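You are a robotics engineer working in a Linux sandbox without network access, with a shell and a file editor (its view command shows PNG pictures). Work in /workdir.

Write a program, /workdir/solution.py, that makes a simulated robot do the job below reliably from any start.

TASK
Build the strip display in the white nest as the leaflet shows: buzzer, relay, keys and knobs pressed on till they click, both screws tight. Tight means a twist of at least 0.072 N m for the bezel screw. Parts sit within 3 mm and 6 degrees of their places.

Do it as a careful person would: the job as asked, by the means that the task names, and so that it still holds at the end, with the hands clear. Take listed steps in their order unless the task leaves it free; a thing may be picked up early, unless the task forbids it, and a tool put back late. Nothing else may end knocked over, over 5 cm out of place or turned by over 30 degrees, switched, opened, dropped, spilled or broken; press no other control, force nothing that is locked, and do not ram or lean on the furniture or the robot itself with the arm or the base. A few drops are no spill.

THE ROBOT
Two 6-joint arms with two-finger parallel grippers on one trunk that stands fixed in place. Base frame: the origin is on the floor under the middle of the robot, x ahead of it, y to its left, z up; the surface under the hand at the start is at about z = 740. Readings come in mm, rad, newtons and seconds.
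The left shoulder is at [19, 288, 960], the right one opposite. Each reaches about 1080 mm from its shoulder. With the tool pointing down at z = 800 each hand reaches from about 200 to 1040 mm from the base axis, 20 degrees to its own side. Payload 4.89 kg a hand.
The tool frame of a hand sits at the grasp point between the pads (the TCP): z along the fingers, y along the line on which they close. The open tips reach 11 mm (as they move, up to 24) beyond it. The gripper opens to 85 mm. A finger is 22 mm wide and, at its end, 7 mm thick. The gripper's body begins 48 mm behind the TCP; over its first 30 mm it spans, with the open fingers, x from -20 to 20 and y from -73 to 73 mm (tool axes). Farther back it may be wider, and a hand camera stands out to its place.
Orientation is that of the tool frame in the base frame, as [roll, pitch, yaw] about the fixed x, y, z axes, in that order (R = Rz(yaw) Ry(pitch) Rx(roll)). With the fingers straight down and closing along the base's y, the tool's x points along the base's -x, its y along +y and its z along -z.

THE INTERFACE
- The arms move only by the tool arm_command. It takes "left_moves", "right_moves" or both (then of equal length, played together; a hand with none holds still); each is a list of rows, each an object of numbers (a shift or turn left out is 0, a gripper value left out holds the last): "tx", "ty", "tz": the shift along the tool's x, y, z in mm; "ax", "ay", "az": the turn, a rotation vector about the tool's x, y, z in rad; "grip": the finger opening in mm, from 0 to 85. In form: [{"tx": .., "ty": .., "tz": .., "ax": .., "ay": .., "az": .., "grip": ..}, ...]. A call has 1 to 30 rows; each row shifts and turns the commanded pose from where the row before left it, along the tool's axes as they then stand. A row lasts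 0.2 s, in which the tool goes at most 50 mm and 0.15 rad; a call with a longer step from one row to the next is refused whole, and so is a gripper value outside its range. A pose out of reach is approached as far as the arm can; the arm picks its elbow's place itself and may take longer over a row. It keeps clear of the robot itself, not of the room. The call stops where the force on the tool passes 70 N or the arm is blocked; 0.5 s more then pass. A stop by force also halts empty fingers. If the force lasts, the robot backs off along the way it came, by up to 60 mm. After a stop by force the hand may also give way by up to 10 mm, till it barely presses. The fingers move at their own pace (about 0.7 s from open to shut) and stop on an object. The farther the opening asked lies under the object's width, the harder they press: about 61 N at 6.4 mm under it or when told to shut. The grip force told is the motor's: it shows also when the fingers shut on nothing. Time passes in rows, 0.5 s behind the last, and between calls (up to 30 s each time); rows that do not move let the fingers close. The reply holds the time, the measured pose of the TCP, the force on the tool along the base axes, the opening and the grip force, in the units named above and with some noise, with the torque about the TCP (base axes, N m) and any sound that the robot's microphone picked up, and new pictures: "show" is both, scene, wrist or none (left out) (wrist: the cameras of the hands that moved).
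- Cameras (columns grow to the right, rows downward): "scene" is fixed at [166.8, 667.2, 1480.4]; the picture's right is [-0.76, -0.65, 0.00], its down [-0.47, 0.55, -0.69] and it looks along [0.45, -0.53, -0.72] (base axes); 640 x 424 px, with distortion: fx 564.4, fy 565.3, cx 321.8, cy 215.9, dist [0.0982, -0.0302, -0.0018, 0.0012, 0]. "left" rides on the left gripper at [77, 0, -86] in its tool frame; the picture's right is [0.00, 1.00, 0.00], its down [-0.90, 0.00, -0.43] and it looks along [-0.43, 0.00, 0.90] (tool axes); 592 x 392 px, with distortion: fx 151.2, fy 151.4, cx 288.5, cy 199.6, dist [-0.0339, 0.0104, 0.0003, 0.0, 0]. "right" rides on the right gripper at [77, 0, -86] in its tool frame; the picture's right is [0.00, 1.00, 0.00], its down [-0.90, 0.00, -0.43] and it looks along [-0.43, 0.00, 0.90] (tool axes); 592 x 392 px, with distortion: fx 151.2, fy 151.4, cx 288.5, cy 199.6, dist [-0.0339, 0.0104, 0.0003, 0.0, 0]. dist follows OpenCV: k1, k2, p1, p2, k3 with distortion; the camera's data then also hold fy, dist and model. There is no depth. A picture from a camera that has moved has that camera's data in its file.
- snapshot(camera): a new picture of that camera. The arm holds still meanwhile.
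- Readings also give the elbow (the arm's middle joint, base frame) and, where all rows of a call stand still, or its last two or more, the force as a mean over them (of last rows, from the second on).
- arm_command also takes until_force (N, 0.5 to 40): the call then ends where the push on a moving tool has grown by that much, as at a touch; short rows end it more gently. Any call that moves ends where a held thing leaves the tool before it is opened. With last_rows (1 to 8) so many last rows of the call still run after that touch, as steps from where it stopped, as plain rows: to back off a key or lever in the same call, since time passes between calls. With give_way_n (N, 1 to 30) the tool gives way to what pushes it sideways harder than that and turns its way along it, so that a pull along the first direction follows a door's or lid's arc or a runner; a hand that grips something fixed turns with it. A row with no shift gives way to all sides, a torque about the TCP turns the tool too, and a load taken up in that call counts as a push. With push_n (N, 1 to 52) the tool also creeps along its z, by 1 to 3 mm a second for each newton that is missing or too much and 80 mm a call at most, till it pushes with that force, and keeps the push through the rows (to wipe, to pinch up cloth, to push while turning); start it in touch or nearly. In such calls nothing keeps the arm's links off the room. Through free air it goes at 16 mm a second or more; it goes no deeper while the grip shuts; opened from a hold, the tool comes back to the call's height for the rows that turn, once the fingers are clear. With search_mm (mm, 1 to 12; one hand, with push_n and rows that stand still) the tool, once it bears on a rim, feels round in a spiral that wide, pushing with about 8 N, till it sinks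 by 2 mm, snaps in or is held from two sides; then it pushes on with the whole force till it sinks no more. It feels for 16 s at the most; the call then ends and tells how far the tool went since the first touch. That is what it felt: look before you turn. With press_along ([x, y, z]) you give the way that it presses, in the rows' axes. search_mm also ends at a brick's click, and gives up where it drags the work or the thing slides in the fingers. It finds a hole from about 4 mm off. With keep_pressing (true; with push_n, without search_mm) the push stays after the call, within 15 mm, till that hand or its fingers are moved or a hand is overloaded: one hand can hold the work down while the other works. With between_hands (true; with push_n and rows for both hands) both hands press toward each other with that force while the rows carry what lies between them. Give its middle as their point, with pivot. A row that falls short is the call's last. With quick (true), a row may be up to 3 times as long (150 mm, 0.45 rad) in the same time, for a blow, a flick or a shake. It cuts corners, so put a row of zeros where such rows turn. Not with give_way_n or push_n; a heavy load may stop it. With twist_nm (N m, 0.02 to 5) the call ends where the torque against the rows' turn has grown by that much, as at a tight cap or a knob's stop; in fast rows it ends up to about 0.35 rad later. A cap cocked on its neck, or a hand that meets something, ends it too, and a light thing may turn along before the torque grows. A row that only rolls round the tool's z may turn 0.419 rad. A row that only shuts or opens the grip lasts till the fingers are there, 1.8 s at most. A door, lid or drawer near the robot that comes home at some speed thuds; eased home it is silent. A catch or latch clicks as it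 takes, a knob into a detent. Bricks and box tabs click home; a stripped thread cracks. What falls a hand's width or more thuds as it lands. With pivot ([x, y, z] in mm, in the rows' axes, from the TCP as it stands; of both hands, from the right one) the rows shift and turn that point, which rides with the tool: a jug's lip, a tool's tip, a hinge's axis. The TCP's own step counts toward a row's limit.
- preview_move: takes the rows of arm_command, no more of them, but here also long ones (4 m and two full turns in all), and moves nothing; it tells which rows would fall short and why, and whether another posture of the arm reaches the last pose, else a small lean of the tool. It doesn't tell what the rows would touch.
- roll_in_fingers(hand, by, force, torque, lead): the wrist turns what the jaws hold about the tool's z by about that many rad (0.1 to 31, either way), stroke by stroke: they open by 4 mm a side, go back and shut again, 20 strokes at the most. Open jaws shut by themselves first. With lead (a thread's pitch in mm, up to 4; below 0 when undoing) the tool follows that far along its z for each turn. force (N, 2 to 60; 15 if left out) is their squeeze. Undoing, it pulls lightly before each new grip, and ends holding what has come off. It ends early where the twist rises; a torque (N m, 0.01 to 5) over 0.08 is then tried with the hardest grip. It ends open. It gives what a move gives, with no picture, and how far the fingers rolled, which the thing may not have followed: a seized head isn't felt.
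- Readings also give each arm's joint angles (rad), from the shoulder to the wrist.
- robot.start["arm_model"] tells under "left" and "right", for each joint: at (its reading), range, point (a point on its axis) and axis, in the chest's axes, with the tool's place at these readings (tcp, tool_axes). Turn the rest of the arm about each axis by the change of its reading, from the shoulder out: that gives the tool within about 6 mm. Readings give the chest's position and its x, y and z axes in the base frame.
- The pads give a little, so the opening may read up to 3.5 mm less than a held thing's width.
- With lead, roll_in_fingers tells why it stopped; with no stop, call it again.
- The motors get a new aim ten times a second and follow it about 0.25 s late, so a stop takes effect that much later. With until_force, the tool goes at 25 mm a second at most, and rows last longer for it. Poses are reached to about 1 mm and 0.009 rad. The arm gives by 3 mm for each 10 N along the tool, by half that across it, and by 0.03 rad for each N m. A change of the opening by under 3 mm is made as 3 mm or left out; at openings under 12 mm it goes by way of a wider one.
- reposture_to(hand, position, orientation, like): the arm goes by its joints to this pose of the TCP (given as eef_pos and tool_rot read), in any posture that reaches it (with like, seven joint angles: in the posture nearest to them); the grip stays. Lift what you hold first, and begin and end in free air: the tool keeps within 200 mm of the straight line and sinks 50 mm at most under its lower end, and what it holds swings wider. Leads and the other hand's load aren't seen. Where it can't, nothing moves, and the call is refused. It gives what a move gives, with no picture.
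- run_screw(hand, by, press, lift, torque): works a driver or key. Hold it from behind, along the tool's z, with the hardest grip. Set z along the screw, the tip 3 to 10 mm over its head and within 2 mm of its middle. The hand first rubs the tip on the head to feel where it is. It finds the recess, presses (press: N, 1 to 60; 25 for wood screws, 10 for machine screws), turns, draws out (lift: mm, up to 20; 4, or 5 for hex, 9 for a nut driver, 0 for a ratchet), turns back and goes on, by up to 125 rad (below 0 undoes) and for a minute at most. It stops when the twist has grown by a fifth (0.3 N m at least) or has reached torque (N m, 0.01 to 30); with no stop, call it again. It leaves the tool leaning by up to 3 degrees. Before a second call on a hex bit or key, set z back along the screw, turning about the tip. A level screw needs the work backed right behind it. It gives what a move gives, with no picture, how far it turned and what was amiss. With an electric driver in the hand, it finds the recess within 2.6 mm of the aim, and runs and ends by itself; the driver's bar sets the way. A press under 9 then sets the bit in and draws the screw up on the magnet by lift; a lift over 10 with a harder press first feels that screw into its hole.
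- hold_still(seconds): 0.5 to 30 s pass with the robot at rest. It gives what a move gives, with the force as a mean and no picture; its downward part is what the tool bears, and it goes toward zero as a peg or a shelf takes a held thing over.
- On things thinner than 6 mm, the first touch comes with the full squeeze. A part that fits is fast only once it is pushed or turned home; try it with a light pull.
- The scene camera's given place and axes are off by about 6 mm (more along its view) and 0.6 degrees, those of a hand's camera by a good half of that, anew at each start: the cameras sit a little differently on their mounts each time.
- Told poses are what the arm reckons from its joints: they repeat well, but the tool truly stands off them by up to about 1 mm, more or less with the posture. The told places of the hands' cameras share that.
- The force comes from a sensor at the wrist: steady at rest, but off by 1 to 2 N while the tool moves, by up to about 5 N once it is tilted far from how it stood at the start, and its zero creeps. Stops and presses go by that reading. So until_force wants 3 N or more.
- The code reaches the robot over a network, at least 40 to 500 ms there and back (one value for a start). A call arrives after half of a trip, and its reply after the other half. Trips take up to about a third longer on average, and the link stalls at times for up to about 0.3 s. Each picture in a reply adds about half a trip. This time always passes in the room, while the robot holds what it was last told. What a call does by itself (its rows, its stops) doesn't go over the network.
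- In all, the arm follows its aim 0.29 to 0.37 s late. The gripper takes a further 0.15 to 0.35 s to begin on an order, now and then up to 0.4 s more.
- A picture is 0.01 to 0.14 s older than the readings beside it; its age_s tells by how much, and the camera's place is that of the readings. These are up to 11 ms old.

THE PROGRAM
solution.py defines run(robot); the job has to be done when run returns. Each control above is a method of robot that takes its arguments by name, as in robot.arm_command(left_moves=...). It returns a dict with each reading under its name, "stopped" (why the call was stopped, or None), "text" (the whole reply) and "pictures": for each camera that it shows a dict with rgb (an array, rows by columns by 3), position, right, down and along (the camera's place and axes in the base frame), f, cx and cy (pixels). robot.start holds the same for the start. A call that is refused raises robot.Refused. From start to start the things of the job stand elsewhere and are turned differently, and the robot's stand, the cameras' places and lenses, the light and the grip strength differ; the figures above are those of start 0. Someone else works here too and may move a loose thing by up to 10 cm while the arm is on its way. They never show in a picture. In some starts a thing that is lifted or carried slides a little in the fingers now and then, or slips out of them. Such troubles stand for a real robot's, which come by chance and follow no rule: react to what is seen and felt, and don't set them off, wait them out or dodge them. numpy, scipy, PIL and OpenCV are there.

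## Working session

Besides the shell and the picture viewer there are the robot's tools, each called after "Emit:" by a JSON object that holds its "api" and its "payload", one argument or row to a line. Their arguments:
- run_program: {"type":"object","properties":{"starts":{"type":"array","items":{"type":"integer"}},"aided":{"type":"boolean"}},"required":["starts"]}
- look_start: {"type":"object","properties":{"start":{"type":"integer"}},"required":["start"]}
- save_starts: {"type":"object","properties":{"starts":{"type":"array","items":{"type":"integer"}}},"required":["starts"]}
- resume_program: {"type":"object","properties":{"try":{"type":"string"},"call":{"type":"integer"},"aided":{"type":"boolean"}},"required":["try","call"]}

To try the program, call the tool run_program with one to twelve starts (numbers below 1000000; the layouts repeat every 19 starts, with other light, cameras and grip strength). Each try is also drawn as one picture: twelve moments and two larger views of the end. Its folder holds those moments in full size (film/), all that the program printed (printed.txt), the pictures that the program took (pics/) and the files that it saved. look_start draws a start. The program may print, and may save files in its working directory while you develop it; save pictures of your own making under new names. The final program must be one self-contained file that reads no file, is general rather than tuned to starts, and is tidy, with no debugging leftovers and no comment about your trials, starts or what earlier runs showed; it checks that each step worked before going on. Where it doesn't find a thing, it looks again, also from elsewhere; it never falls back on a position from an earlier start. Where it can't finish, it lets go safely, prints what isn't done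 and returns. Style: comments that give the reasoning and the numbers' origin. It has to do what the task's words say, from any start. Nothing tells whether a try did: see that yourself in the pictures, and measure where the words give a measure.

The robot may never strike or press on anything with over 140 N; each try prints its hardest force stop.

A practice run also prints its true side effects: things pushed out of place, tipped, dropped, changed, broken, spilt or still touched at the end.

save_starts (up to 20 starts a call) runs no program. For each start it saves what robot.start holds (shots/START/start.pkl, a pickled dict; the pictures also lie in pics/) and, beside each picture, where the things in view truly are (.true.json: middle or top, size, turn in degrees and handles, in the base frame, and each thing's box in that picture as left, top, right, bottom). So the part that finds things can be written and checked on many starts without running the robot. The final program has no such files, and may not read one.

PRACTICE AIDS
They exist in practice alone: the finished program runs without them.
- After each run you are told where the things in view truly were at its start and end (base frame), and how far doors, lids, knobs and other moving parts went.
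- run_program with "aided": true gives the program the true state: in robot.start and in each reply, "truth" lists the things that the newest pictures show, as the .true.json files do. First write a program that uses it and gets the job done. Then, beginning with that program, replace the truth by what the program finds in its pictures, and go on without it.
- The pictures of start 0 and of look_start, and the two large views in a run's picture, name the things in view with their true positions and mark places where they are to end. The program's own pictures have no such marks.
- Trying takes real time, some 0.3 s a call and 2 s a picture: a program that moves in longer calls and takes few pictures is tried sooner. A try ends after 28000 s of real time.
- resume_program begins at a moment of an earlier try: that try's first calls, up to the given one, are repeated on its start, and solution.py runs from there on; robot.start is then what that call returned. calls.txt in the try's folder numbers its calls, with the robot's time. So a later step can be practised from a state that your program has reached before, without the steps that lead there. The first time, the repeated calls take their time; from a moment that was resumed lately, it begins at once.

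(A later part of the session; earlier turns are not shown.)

```bash
cd /workdir && cat dev/s7*.py | head -250
```

```text
# ----------------------------------------------------------------------------------------------
# The job
# ----------------------------------------------------------------------------------------------

@dataclass
class Seat:
    kind: str
    base: str               # what it is placed by
    pose: np.ndarray        # in the base's axes
    entry: float            # off its line, it first meets something this far above its seat
    snaps: bool = False
    part: Thing = None      # once it is put on
    clicked: bool = False   # for a screw: the driver's clutch has clicked on it

    @property
    def name(self):
        return f"the {self.kind} at {self.pose[0, 3]:.0f}, {self.pose[1, 3]:.0f} mm from the strip's middle"


TIGHT = 0.072


def leaflet_seats():
    """The parts' seats in the leaflet's order.

    The white key comes last of the keys, or the fingers would find no room for the others. A screw is let go with
    its tip 3 mm into its boss, and slides on down to the thread."""
    return [
        Seat("housing", "nest", at(z=NEST_TOP), 5), Seat("board", "housing", at(z=8.7), 19.5),
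        Seat("buzzer", "board", at(BUZZER_PEG, 0, 2), 5.5, True), Seat("relay", "board", at(RELAY_PEG, 0, 2), 5, True),
        *(Seat(key, "board", at(x, y, 4.3), 6.5, True) for key, (x, y) in SWITCHES.items()),
        *(Seat("spacer", "housing", at(x, y, 10.7), 17.5) for x, y in PINS),
        Seat("screen", "housing", at(SCREEN_X, 0, 22), 6), Seat("bezel", "housing", at(z=8.2), 35),
        *(Seat("screw", "bezel", at(x, 0, 18.8), 6) for x in (-SCREW_X, SCREW_X)),
        *(Seat("knob", "bezel", at(x, 0, 25.4), 9.6, True) for x in (-SHAFT_X, SHAFT_X)),
    ]


class Job(Hands):
    def __init__(self, robot):
        super().__init__(robot)
        self.work_views = []        # the last pictures of the work as it should be
        self.driver_rest = None     # how the driver stood in its block

    def survey(self):
        """Finds the table and the things on it, and calibrates both hands."""
        views = []
        for arm in self.arms:
            arm.aim, arm.offset = shifted(arm.aim, arm.offset), np.zeros(3)
        for arm in self.arms:       # the tallest thing, the leaflet, ends 265 mm above the table
            arm.move(at(*arm.aim[:2, 3], max(arm.aim[2, 3], 1045)) @ DOWN, grip=85)
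            arm.move(arm.home)
        for arm in self.arms:
            for x, y in ((700, 400), (700, 130), (430, 130), (430, 420)):
                arm.move(at(x, arm.sign * y, 1045) @ DOWN, look=True)
                views.append(arm.view)
            arm.move(arm.home)
        self.map_room(views)
        for arm in self.arms[::-1]:
            self.calibrate(arm, first=arm is self.arms[1])
        nest = self.room.built[0]
        self.map_room(views, nest)

    def map_room(self, views, nest=None):
        room = self.room
        room.outline, room.large, room.small, room.built = find_table(views), [], [], [nest] if nest else []
        for kind in LARGE:
            if not room.get(kind):
                room.find_large(kind, views)
        for kind in LARGE:
            if not room.get(kind) and not self.search(kind, np.array([560, 0, TABLE])) and kind in ("nest", "block"):
                raise Stuck(f"the {kind} isn't found")
        if not nest:
            room.built = [room.get("nest")]
            room.large.remove(room.built[0])
        for view in views:
            room.see(view)
        log("room", [(t.kind, *t.middle[:2].round().tolist()) for t in room.things])

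    def calibrate(self, arm, first):
        """Finds how the camera sits on the hand, from five pictures of the empty nest and a touch on it.

        The first arm places the nest; what the other sees differently becomes that arm's offset."""
        nest = self.room.built[0]
        yaw = heading(nest.pose[:3, 0])
        views = []
        for along, turn, height in ((-80, 1, 150), (80, 1, 150), (40, 0, 150), (0, 1, 215), (-40, 2, 150)):
            yaws = yaw + turn * PI / 2 + np.array([0, -0.3, 0.3])
            for share in (1, 0):
                with suppress(NoWay):
                    views.append(self.look_at(apply(nest.pose, (share * along, 0, 14)), height, [arm], yaws, leans=(0,)))
                    break
        self.go(arm, nest.pose @ at(z=NEST_TOP + 8 + tip_length(0), yaw=PI / 2) @ DOWN, gap=0)
        if not arm.feel_down(14, 5) or len(views) < 3:
            raise Trouble("the nest can't be felt and seen")
        low = arm.pose[2, 3] - tip_length(0) - NEST_TOP - TABLE

        def scene(values, guess):
            mount, pose = guess @ frame(values[:3], values[3:6]), shifted(nest.pose, (*values[6:8], low))
            return [(view, nest.shape, inv(view.tool @ mount) @ pose @ at(yaw=values[8]), [(view.hand, inv(mount))])
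                    for view in views]

        # A camera sits up to 10 mm off along its view: too far for one fit to be sure of the right edges.
        guesses = [TOLD_MOUNT @ at(z=z) for z in (0, -7, 7)]
        fits = [fit(partial(scene, guess=guess), [4, 4, 4, 0.01, 0.01, 0.01, 10, 10, 0.05], (12, 12, 8, 8, 5, 3, 2, 1.5))
                for guess in guesses]
        found, guess = max(zip(fits, guesses), key=lambda pair: pair[0].share)
        log("calibration", arm.side, found.values[:3], 1000 * found.values[3:6], found.values[6:], low, found.share, len(views))
        if found.share < 0.85:
            arm.rise(30)
            raise Trouble("the nest's edges don't fit its pictures")
        arm.mount = guess @ frame(found.values[:3], found.values[3:6])
        if first:
            nest.pose = shifted(nest.pose, (*found.values[6:8], 0)) @ at(yaw=found.values[8])
        arm.offset = np.r_[(0, 0) if first else found.values[6:8], low]
        arm.aim = shifted(arm.aim, -arm.offset)
        arm.rise(30)

    def sight_work(self, view):
        """Places the work anew by a picture. Gives whether enough of it shows.

        It has a millimetre of play in the nest. Each fit starts from the middle of that, so errors don't add up."""
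        nest, *work = self.room.built
        centring = nest.pose @ at(z=NEST_TOP) @ inv(work[0].pose) if work else np.eye(4)
        work = work or [nest]
        before = [thing.pose for thing in work]
        for thing in work:
            thing.pose = centring @ thing.pose
        motion, found = align([thing for thing in work if thing.kind in LARGE], [view], self.room.things,
                              on_plane(1, 0.008), (3, 2, 1.5, 1.5))
        motion[2, 3] = 0
        log("  work", found.values[:3], round(1000 * found.values[5], 1), round(found.share, 2), found.count)
        shows = found.share > 0.4 and found.count > 60 and size(found.values[:2]) < 3
        for thing, pose in zip(work, before):
            thing.pose = motion @ thing.pose if shows else pose
        return shows

    def sight_load(self, arm):
        """Places a large load anew in the fingers. The pads fix it sideways; it may slide down and swing."""
        best, best_score = None, 0.62
        pads = arm.pose @ at(z=tip_length(arm.gap) - 4)
        for swing, slide in product((0, -0.08, 0.08, -0.16, 0.16), (0, 4, 8, 12)):
            thing = Thing(arm.load.kind, raised(pads @ pitched(swing) @ inv(pads) @ arm.load.pose, -slide))
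            motion, found = align([thing], [arm.view], [], (1.5, 0.5, 2, 0.005, 0.03, 0.02), (3, 2.5, 1.5, 1.5), arm.pose)
            # Of two poses that fit about as well, the one that has moved less between the pads is the likelier.
            moved = inv(pads) @ motion @ thing.pose @ inv(arm.load.pose) @ pads
            score = found.share - 0.02 * abs(moved[0, 3]) - 0.003 * abs(moved[2, 3]) - 0.5 * abs(moved[0, 2])
            if score > best_score + 0.03:
                log("  load", thing.kind, swing, slide, moved[:3, 3], 1000 * rotvec(moved), round(found.share, 2), found.count)
                best, best_score = motion @ thing.pose, score
            if best_score > 0.88:
                break
        if best is None:
            raise Trouble(f"the {arm.load.kind} has slid in the fingers")
        arm.load.pose, arm.hold = best, inv(arm.pose) @ best

    def lower_into(self, arm, seat, local):
        """Brings the load down onto its seat, at that pose in the base's axes. Feels for it where it sticks."""
        base, large, screw = self.room.get(seat.base), arm.load.radius > 20, seat.kind == "screw"

        def over(height):
            return raised(base.pose @ local @ inv(arm.hold), seat.entry + height)

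        def stands_high():
            return arm.load.pose[2, 3] - (base.pose @ local)[2, 3] > (3 if seat.snaps else 1.2 if screw else 2)

        if large:
            # A large part hides the work, so that is looked at from beside it.
            side = base.pose[:3, 1] * np.sign((arm.load.middle - base.middle) @ base.pose[:3, 1])
            for shift in (80 * side, -80 * side):
                with suppress(NoWay):
                    self.go(arm, shifted(over(13), shift), look=True)
                    self.sight_work(arm.view)
                    self.sight_load(arm)
                    break
        for _ in range(2):
            self.go(arm, over(13), look=True)
            if large:
                self.sight_load(arm)
            elif abs(arm.gap - arm.span) > 1.5:
                raise Trouble(f"the {seat.kind} has slid to the pads' edge")
            if not self.sight_work(arm.view) and not large:
                raise Trouble("the work doesn't show as it should")
            if screw:
                # Held by its head, a screw swings over when its tip is dragged: it is lifted from spot to spot.
                # A millimetre below its seat, the pads would meet the bezel.
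                for shift in sorted(grid((0, 0), 2, 1, 0).reshape(-1, 3), key=size)[:21]:
                    arm.move(shifted(over(4), shift), 4)
                    arm.feel_down(seat.entry + 4, 5)
                    log("  at", (inv(base.pose @ local) @ arm.load.pose)[:3, 3], arm.force)
                    if not stands_high():
                        return arm.rise(1)
            else:
                arm.move(over(7), 4)
                arm.feel_down(seat.entry + 8.5, 8 if large else 6)
                log("  at", (inv(base.pose @ local) @ arm.load.pose)[:3, 3], arm.force)
                if stands_high() and large:
                    arm.push(10)
                    log("  at", (inv(base.pose @ local) @ arm.load.pose)[:3, 3], arm.force)
                if stands_high():
                    arm.push(10, search_mm=3)
                    log("  searched", (inv(base.pose @ local) @ arm.load.pose)[:3, 3])
                if seat.snaps and not arm.clicked and not stands_high():
                    arm.push(0.75 * arm.squeeze)        # pushed harder than it is gripped, a part slides in the fingers
                if (seat.snaps and arm.clicked) or not stands_high():
                    return
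            arm.rise(over(13)[2, 3] - arm.aim[2, 3], 8)
        raise Trouble(f"the {seat.kind} doesn't go onto its seat")

    def press_home(self, arm, thing):
        """Presses on a part's top with the shut finger tips, which can't slip as a grip does."""
        grip = Grip(pinch(0, thing.shape.bounds[1][2] + 1), 0, 0)
        poses = [thing.pose @ turn for turn in turns_of("knob")]
        cost, roll = self.costs(arm, grip, poses, thing)
        tool = poses[np.argmin(np.minimum(cost, 20) + 0.12 * abs(roll - arm.posture(arm.aim[None])[2]))] @ grip.hold
        self.go(arm, raised(tool, 8), gap=0)
        arm.feel_down(11)
        for force in (30, 50):      # push fits take 45 N at most
            if not arm.clicked:
                arm.push(force, 8)
        log("  pressed", arm.clicked, arm.pose[2, 3] - tool[2, 3] + 1, arm.force)
        arm.withdraw()

    def look_over_work(self):
        """Two pictures of the whole work, from above its two halves."""
        nest = self.room.built[0]
        yaws = heading(nest.pose[:3, 1]) + np.array([0, PI, -0.4, 0.4, PI - 0.4, PI + 0.4])
        ends = sorted((apply(nest.pose, (x, 0, 30)) for x in (-55, 55)), key=lambda end: size(end - self.arm.aim[:3, 3]))
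        return [self.look_at(end, 175, yaws=yaws) for end in ends]

    def check_work(self, views):
        """No hand may come near work that has left its nest. In it, three quarters of its edges show, or more."""
        work = [thing for thing in self.room.built[1:] if thing.kind in LARGE]
        found = align(work, views, self.room.things, on_plane(1, 0.008), (3, 2, 1.5, 1.5))[1]
        log("  check", round(found.share, 2))
        if found.share < 0.55:
            raise Trouble("the work doesn't lie in its nest as it should")

    def sits(self, thing, views):
        """Whether the pictures show a part where it was put."""
        if thing.radius < 20:
            self.sight_work(min(views, key=lambda view: size(view.eye - thing.middle)))
        motion, found = align([thing], views, self.room.things, (1.5, 1.5, 1.5, 0.003, 0.01, 0.02), axes=thing.pose)
        moved = apply(motion, thing.middle) - thing.middle
        log("  inspect", thing.kind, moved, 1000 * found.values[3:], round(found.share, 2), found.count)
        if thing.radius < 20:
            return found.share > 0.55 and size(moved) < 3
        if found.share < 0.7 or size(apply(motion, thing.corners) - thing.corners).max() > 3.5:
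            return False
        thing.pose = shifted(thing.pose, (*moved[:2], 0)) @ at(yaw=found.values[5])
```

```bash
cd /workdir && cat dev/s7*.py | tail -n +251
```

```text
        return True

    def put_on(self, seat):
        base = self.room.get(seat.base)
        try:
            plan = self.fetch(seat.kind, [base.pose @ seat.pose @ turn for turn in turns_of(seat.kind)])
        except Missing:
            self.troubles += 5      # searching the whole table is worth few repeats
            if seat.kind not in LARGE:
                self.take_off_work(seat.kind, faint=True)
            raise
        arm, local = plan.arm, inv(base.pose) @ plan.goal
        arm.sounds = ""
        self.lower_into(arm, seat, local)
        seat.part = self.release(arm, plan.grip.gap)
        seat.part.pose = base.pose @ local @ at(z=-5 * (seat.kind == "screw"))
        self.room.built.append(seat.part)
        arm.withdraw()

    def install(self, seat):
        """Puts a part on and checks it. Called again after a trouble, it goes on from where it was."""
        if seat.part is None:
            self.put_on(seat)
        if seat.snaps and not seat.clicked:
            if not self.arm.clicked:
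                self.press_home(self.arm, seat.part)
            seat.clicked = self.arm.clicked
        for _ in range(2):      # one poor picture shall not undo a good step
            views = self.look_over_work()
            if self.sits(seat.part, views) and not seat.snaps or seat.clicked:
                break
        else:
            self.room.forget(seat.part)
            self.arm.lost, seat.part = seat.part, None
            raise Trouble(f"the {seat.kind} doesn't sit as it should")
        self.check_work(views)
        self.work_views = views
        for view in views:
            self.notice(view)

    def take_driver(self, holes):
        """Picks up the electric driver with a hand that can take it to these holes."""
        block, driver = self.room.get("block"), self.room.get("driver")
        view = self.look_at(driver.middle + (0, 0, 110), 340, self.arms[::-1], back=(60,))
        block.pose, quality = place_again(block, view, self.room.things)
        log("  block", block.pose[:3, 3], quality)
        if quality < 0.6:
            self.search("block", block.middle)
            raise Trouble("the tool block isn't where it was")
        driver.pose = at(*apply(block.pose, (-DRIVER_X, 0, DRIVER_TIP)), heading(driver.pose[:3, 0]))
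        driver.pose, quality = place_again(driver, view, self.room.things)
        log("  driver", driver.pose[:3, 3], quality)
        grips = [Grip(plain_grips(driver)[0].hold, 42, 62)]
        plans = [[self.choose(driver, grips, [hole @ turn for turn in turns_of("knob")], arms=[arm]) for hole in holes]
                 for arm in self.arms]
        if not any(map(all, plans)):
            raise Stuck("no hand can take the driver to the screws")
        self.take(driver, min(filter(all, plans), key=lambda both: sum(plan.cost for plan in both))[0])
        self.driver_rest = at(-DRIVER_X, yaw=round(heading((inv(block.pose) @ driver.pose)[:3, 0]) / PI) * PI)

    def aim_driver(self, arm, place, height):
        """Takes the driver, upright, to that height over a place, and places it anew in the fingers."""
        grip, poses = Grip(inv(arm.hold), 42, 42), [at(*place) @ turn for turn in turns_of("knob")]
        cost, roll = self.costs(arm, grip, [raised(pose, height) for pose in poses], arm.load)
        pose = poses[np.argmin(np.minimum(cost, 20) + abs(roll - arm.posture(arm.aim[None])[2]) + abs(roll) / 2)]
        self.go(arm, raised(pose, height) @ inv(arm.hold), look=True)
        self.sight_load(arm)
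        return pose

    def drive(self, arm, screw):
        """Drives a screw in till the driver's clutch clicks. Gives whether it is tight.

        The twist that stays on the bit is at most what the clutch let through, and it fades. Where it doesn't
        prove the screw tight, the clutch has to click a second time."""
        head, clicks = apply(screw.pose, (0, 0, 20)), 0
        for shift in (0, 0, 2, -2):        # the tip's place is least sure toward the camera
            pose = self.aim_driver(arm, head, 16)
            arm.move(raised(pose, 5 - 5 * clicks) @ inv(arm.hold) @ at(shift), 4)
            slack, arm.sounds = arm.twist(), ""
            # The clutch lets go at about 0.09 N m; the limit given lies above that, and only guards the thread.
            arm.take(self.robot.run_screw(hand=arm.side, by=60, press=10, lift=4, torque=0.12))
            arm.resume()
            loaded = arm.moment[2]
            # The bit goes 3.5 mm into the head, and the screw 5 mm down.
            clicks += arm.clicked and arm.load.pose[2, 3] < head[2] - 6
            log("  screw", arm.reply["stopped"], arm.sounds, slack, loaded, arm.force, arm.load.pose[:3, 3] - head, arm.reply["clock"])
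            # The twist jams the bit in the head, and it would lift the work: turn back first.
            for _ in range(3):
                if arm.moment[2] - slack > 0.03:
                    arm.move(arm.aim @ at(yaw=-0.009))
                    arm.rest(3)
            arm.rise(10, 1.5)
            twist = loaded - (slack + arm.twist()) / 2      # the sensor's zero creeps
            log("  twist", twist, arm.moment[2], arm.force)
            arm.rise(15, 5)
            if clicks >= (1 if twist >= TIGHT else 2):
                print(f"A screw is tight: the clutch has clicked, and {twist:.3f} N m stayed on the bit.")
                return True
        return False

    def put_driver_back(self, arm):
        """Stands the driver in its hole in the block again, turned as it was."""
        block = self.room.get("block")

        def over(height):
            return raised(block.pose @ self.driver_rest, height) @ inv(arm.hold)

        self.go(arm, over(84), look=True)
        self.sight_load(arm)
        block.pose, quality = place_again(block, arm.view, self.room.things)
        log("  block", block.pose[:3, 3], quality)
        arm.move(over(76), 4)
        if arm.feel_down(12):
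            log("  on block", (inv(block.pose) @ arm.load.pose)[:3, 3])
            arm.push(6, search_mm=4)
        for _ in range(3):      # the shaft rubs in its hole, and that may end a move early
            if not arm.move(over(DRIVER_TIP + 6), 4, until_force=8):
                break
        arm.feel_down(10)
        log("  driver back", (inv(block.pose) @ arm.load.pose)[:3, 3], arm.force)
        if arm.load.pose[2, 3] > TABLE + DRIVER_TIP + 12:
            arm.rise(over(84)[2, 3] - arm.aim[2, 3], 8)
            raise Trouble("the driver doesn't go into its hole")
        self.room.add(self.release(arm, 62))

    def tighten(self, seats):
        loose = [seat for seat in seats if seat.kind == "screw" and not seat.clicked]
        if loose:
            self.take_driver([raised(seat.part.pose, 28) for seat in loose])
            for seat in loose:
                seat.clicked = self.drive(self.arm, seat.part)
                seat.part.pose = raised(seat.part.pose, -5 * seat.clicked)
            self.put_driver_back(self.arm)
        if not all(seat.clicked for seat in loose):
            raise Trouble("a screw isn't tight")

    def take_off_work(self, kind, faint=False):
        """Looks for a small part on the nest and the work, and moves it to the table.

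        faint: a faint sign of it will do, though that is mostly a shadow."""
        nest, pairs, views = self.room.built[0], [], []
        for view in self.work_views:
            self.go(view.arm, view.tool, 85, look=True)
            pairs.append((view, view.arm.view))
        place, strength = find_change(pairs, self.room.built)
        if strength < (0.04 if faint else 0.2):
            return
        for side in (-1, 1):
            with suppress(NoWay):
                views.append(self.look_at(place + 50 * side * nest.pose[:3, 1], 165, back=(17,)))
        stray, plain = place_stray(kind, place, pairs, views, self.room.built)
        if not (plain or faint) or any(thing.distance(stray.middle[None])[0] < 1 for thing in self.room.built):
            return
        # At the nest's edge, it may show as on the table too: after a failed grip, that is tried in turn.
        twins = [thing for thing in self.room.small if thing.kind == kind and size(thing.middle - stray.middle) < 22]
        if not stray.perched and not twins:
            self.room.add(Thing(kind, postures(kind, stray.middle, heading(stray.pose[:3, 2]))[0], 140, True))
        elif stray.perched and not (twins and self.failed_at(stray) % 2):
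            self.room.small = [thing for thing in self.room.small if thing not in twins] + [stray]
            self.move_aside(stray)

    def recover(self, lost):
        """Finds a part that has gone astray."""
        if lost.kind == "driver":
            raise Stuck("the driver has fallen")
        if lost.radius > 20:
            return self.find_again(lost)
        self.room.small = [thing for thing in self.room.small if not thing.perched and thing is not lost]
        self.notice(self.look_at(lost.middle, 220))
        if self.room.built[0].distance(np.r_[lost.middle[:2], TABLE][None])[0] < 150:
            self.take_off_work(lost.kind)

    def let_go(self, arm):
        """Empties a hand: the driver goes back into its block, a part down on a free place."""
        arm.rise(20, 10)
        if arm.load.kind == "driver":
            return self.put_driver_back(arm)
        thing = arm.load
        grip = Grip(inv(arm.hold), arm.gap, arm.gap + 10)
        goals = self.table_goals(thing, thing.upright and thing.kind != "screw")
        order = np.argsort(self.costs(arm, grip, goals, thing)[0] + self.jitter(len(goals)))
        clear = (k for k in order[:12] if self.room.route(arm, raised(goals[k] @ inv(arm.hold), 14), arm.gap))
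        self.set_down(arm, goals[next(clear, order[0])], grip.gap)

    def attempt(self, step, *arguments):
        """Does a step. After a trouble, it first sets things right and then tries again."""
        self.troubles, self.failures, self.room.sought = 0, [], None
        for arm in self.arms:
            arm.mishaps, arm.lost = 0, None
        while self.troubles < 20:
            try:
                for arm in self.arms:
                    if arm.load:
                        self.let_go(arm)
                    if arm.lost:
                        self.recover(arm.lost)
                        arm.lost = None
                return step(*arguments)
            except Trouble as trouble:
                print(f"Again, since {trouble}.")
                self.troubles += 1
        raise Stuck("it went wrong too often")


def run(robot):
    job, seats = Job(robot), leaflet_seats()
    steps = [("the survey", job.survey)] + [(seat.name, job.install, seat) for seat in seats]
    steps.insert(-2, ("tightening the screws", job.tighten, seats))     # before the two knobs
    try:
        while steps:
            log("STEP", steps[0][0], job.arm.reply["clock"])
            job.attempt(*steps[0][1:])
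            steps.pop(0)
        print("The strip display is built.")
    except (Stuck, robot.Refused) as why:
        print(f"Stopped, since {why}. Not done: {steps[0][0]}, and the {len(steps) - 1} steps after it.")
    try:
        job.attempt(lambda: job.go(job.arm, job.arm.home, gap=85))
    except (Stuck, robot.Refused) as why:
        print(f"The hand isn't clear, since {why}.")
```

```bash
cd /workdir && for w in wrap spread cache cached_property partial islice product suppress dataclass ROOMY GLASS TIGHT YELLOW ORANGE seen_from hemmed 'def say' "\.count" "\.shoulder" "lump" "rotvec" "optimize" "Rotation"; do echo "$w: $(cat dev/s[0-9]_*.py | grep -vE '^\s*log\(' | grep -cE "$w")"; done; grep -h "  block" runs/04[12]_*/log.txt | head -40; python3 -m pyflakes --version; python3 -m pycodestyle --version; python3 -m pylint --version
```

```text
wrap: 1
spread: 7
cache: 4
cached_property: 3
partial: 2
islice: 2
product: 5
suppress: 6
dataclass: 6
ROOMY: 6
GLASS: 2
TIGHT: 2
YELLOW: 3
ORANGE: 2
seen_from: 5
hemmed: 4
def say: 0
\.count: 4
\.shoulder: 5
lump: 4
rotvec: 7
optimize: 3
Rotation: 4
#330   block [ 724.29 -355.93  740.  ] 1.0
#366   block [ 724.61 -356.07  740.  ] 1.0
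#397   block [ 554.47 -301.99  740.  ] 0.9871794871794872
#433   block [ 554.85 -302.06  740.  ] 1.0
#459   block [ 701.19 -372.13  740.  ] 1.0
#508   block [ 701.21 -372.45  740.  ] 1.0
#353   block [ 623.08 -287.69  740.  ] 0.8415841584158416
#389   block [ 625.58 -286.42  740.  ] 1.0
#366   block [ 718.18 -293.43  740.  ] 1.0
#402   block [ 718.03 -292.91  740.  ] 1.0
#333   block [ 678.99 -314.49  740.  ] 1.0
#371   block [ 678.69 -314.63  740.  ] 1.0
#370   block [ 784.49 -290.1   740.  ] 1.0
#406   block [ 784.21 -289.82  740.  ] 1.0
#584   block [ 728.01 -349.51  740.  ] 1.0
#620   block [ 727.54 -349.26  740.  ] 1.0
#519   block [ 620.82 -178.    740.  ] 1.0
#555   block [ 620.73 -177.98  740.  ] 1.0
#526   block [ 554.28 -303.36  740.  ] 1.0
#562   block [ 554.26 -303.02  740.  ] 1.0
#456   block [ 701.6  -373.02  740.  ] 1.0
#494   block [ 701.32 -373.09  740.  ] 1.0
#696   block [ 623.81 -288.22  740.  ] 0.9108910891089109
#734   block [ 623.68 -283.84  740.  ] 0.9636363636363636
#358   block [ 716.91 -293.88  740.  ] 1.0
#394   block [ 717.12 -293.9   740.  ] 1.0
#591   block [ 679.44 -314.93  740.  ] 1.0
#627   block [ 679.41 -314.76  740.  ] 1.0
#662   block [ 784.76 -289.83  740.  ] 1.0
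#698   block [ 784.2  -290.33  740.  ] 1.0
python3.13: No module named pyflakes
python3.13: No module named pycodestyle
python3.13: No module named pylint
```

```bash
cd /workdir && cat sub.py; awk 'length>120 && !/^ *log\(/{print FILENAME":"FNR": "length}' dev/s[0-9]_*.py; grep -h "  driver \[" runs/04[12]_*/log.txt | head -20
```

```text
def sub(p,*pairs):
    p='/workdir/dev/'+p; s=open(p).read()
    for a,b in pairs:
        assert s.count(a)==1,(p,a,s.count(a)); s=s.replace(a,b)
    open(p,'w').write(s)
def cut(p,a,b,new):
    "replace from a up to (not including) b"
    p='/workdir/dev/'+p; s=open(p).read(); assert s.count(a)==1,(a,s.count(a)); i=s.index(a); j=s.index(b,i+1) if b else len(s)
    open(p,'w').write(s[:i]+new+s[j:])
dev/s1_vision.py:11: 126
dev/s2_parts.py:85: 122
dev/s2_parts.py:103: 124
dev/s2_parts.py:134: 122
dev/s2_parts.py:135: 126
dev/s3_find.py:33: 127
dev/s3_find.py:62: 122
dev/s3_find.py:172: 124
dev/s3_find.py:234: 121
dev/s3_find.py:238: 124
dev/s3_find.py:353: 126
dev/s3_find.py:359: 121
dev/s5_room.py:33: 129
dev/s5_room.py:34: 121
dev/s5_room.py:59: 122
dev/s6_hands.py:180: 121
dev/s6_hands.py:439: 139
dev/s6_hands.py:466: 130
dev/s7_job.py:91: 121
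dev/s7_job.py:105: 121
dev/s7_job.py:144: 122
dev/s7_job.py:228: 121
#330   driver [ 701.89 -319.25  745.  ] 0.8581560283687943
#397   driver [ 547.16 -260.07  745.  ] 0.8532110091743119
#459   driver [ 693.8  -329.98  745.  ] 0.908256880733945
#353   driver [ 607.79 -248.04  745.  ] 0.9523809523809523
#366   driver [ 716.79 -250.26  745.  ] 0.9252336448598131
#333   driver [ 693.2  -273.87  745.  ] 0.9857142857142858
#370   driver [ 781.99 -247.17  745.  ] 0.9009009009009009
#584   driver [ 722.51 -307.01  745.  ] 0.9227272727272727
#519   driver [ 615.66 -135.43  745.  ] 0.9432624113475178
#526   driver [ 547.12 -260.43  745.  ] 0.910377358490566
#456   driver [ 694.63 -330.78  745.  ] 0.8388625592417062
#696   driver [ 607.96 -248.41  745.  ] 0.9734513274336283
#358   driver [ 716.18 -250.95  745.  ] 0.8778280542986425
#591   driver [ 693.44 -274.75  745.  ] 0.9420289855072463
#662   driver [ 781.99 -247.06  745.  ] 0.9398148148148148
```

```bash
cd /workdir && grep -l "623.81 -288.22\|623.08 -287.69" runs/04[12]_*/log.txt; for r in $(grep -l "623.81 -288.22\|623.08 -287.69" runs/04[12]_*/log.txt); do echo $r; grep -A22 "  block \[ 623.[08]" $r | cut -c1-200 | head -40; done; ls runs/042_start14
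```

```text
runs/041_start91/log.txt
runs/042_start15/log.txt
runs/041_start91/log.txt
#353   block [ 623.08 -287.69  740.  ] 0.8415841584158416
#353   driver [ 607.79 -248.04  745.  ] 0.9523809523809523
#353   plan driver ('left', 0.0, (3.6))
#353   plan driver ('left', 0.0, (3.7))
#353   plan driver ('right', 0.0, (2.2))
#353   plan driver ('right', 0.0, (2.3))
#354   take driver [ 0.04 -0.48] 0.91
#357   gap 42.0 42 [0.1 0.3 0.6]
#359   load driver 0 0 [-0.24  0.24  0.16] [-7.56  1.26 -9.23] 0.95 268
#365   screw the twist has grown click -0.005 0.1 [ 0.   0.2 -5. ] [ 0.72  0.23 -9.16] 936.8
#372   twist 0.11 -0.02 [ 0.  -0.6 -3.8]
#373 A screw is tight: the clutch has clicked, and 0.110 N m stayed on the bit.
#374   load driver 0 0 [-0.    0.04  0.02] [-0.78  1.25 -5.04] 0.93 263
#380   screw the twist has grown click -0.0075 0.08 [ 0.2  0.4 -5.6] [-0.18  0.58 -8.97] 980.1
#387   twist 0.09375 -0.02 [ 0.2  0.7 -3.9]
#388 A screw is tight: the clutch has clicked, and 0.094 N m stayed on the bit.
#389   load driver 0 0 [-0.31 -0.07  0.14] [1.26 1.3  1.17] 0.92 265
#389   block [ 625.58 -286.42  740.  ] 1.0
#393   driver back [-41.68   0.21   4.69] [-0.3  0.4 -2. ]
#394 STEP the knob at -92, 0 mm from the strip's middle 1004.2
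#395    see [('knob', 360.0, 63.0, 21, 22)]
#395   find knob (([358.67,  64.03, 740.  ]), ([-0.,  0.,  1.])) 0.97
#395   top knob -0.07
runs/042_start15/log.txt
#696   block [ 623.81 -288.22  740.  ] 0.9108910891089109
#696   driver [ 607.96 -248.41  745.  ] 0.9734513274336283
#696   plan driver ('left', 0.0, (3.6))
#696   plan driver ('left', 0.0, (3.7))
#696   plan driver ('right', 0.0, (2.2))
#696   plan driver ('right', 0.0, (2.3))
#697   take driver [-0.28 -0.75] 0.91
#700   gap 42.0 42 [-0.5  0.  -1.3]
#702   load driver 0 0 [0.11 0.09 0.26] [ -6.07  -3.26 -10.85] 0.98 260
#708   screw the twist has grown click -0.015 0.09 [ 0.2 -0.2 -6.8] [ 0.89 -0.36 -8.96] 2042.8
#717   twist 0.10625 -0.02 [-0.6  0.6 -5.1]
#718 A screw is tight: the clutch has clicked, and 0.106 N m stayed on the bit.
#719   load driver 0 0 [ 0.02 -0.09 -0.05] [1.18 0.26 2.75] 0.94 254
#725   screw the twist has grown click -0.0125 0.1 [-1.   0.4 -6.6] [ 0.25  0.04 -8.51] 2092.8
#732   twist 0.11625 -0.02 [-0.6  0.  -5.3]
#733 A screw is tight: the clutch has clicked, and 0.116 N m stayed on the bit.
#734   load driver 0 0 [-0.17 -0.03  0.11] [ 1.66 -0.41  0.47] 0.95 260
#734   block [ 623.68 -283.84  740.  ] 0.9636363636363636
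#736   on block [-41.91  -0.16  68.88]
#737    push 6 True [-0.8  0.  -4.5] 939.6  it sank and bears again, or is held from two sides; the com
#739   driver back [-40.24   0.03   4.88] [-0.1 -0.7 -4. ]
#740 STEP the knob at -92, 0 mm from the strip's middle 2123.1
#741    see [('knob', 361.0, 63.0, 21, 22)]
calls.txt
film
film.png
log.txt
pics
printed.txt
solution.py
state.pkl
tape.pkl
```

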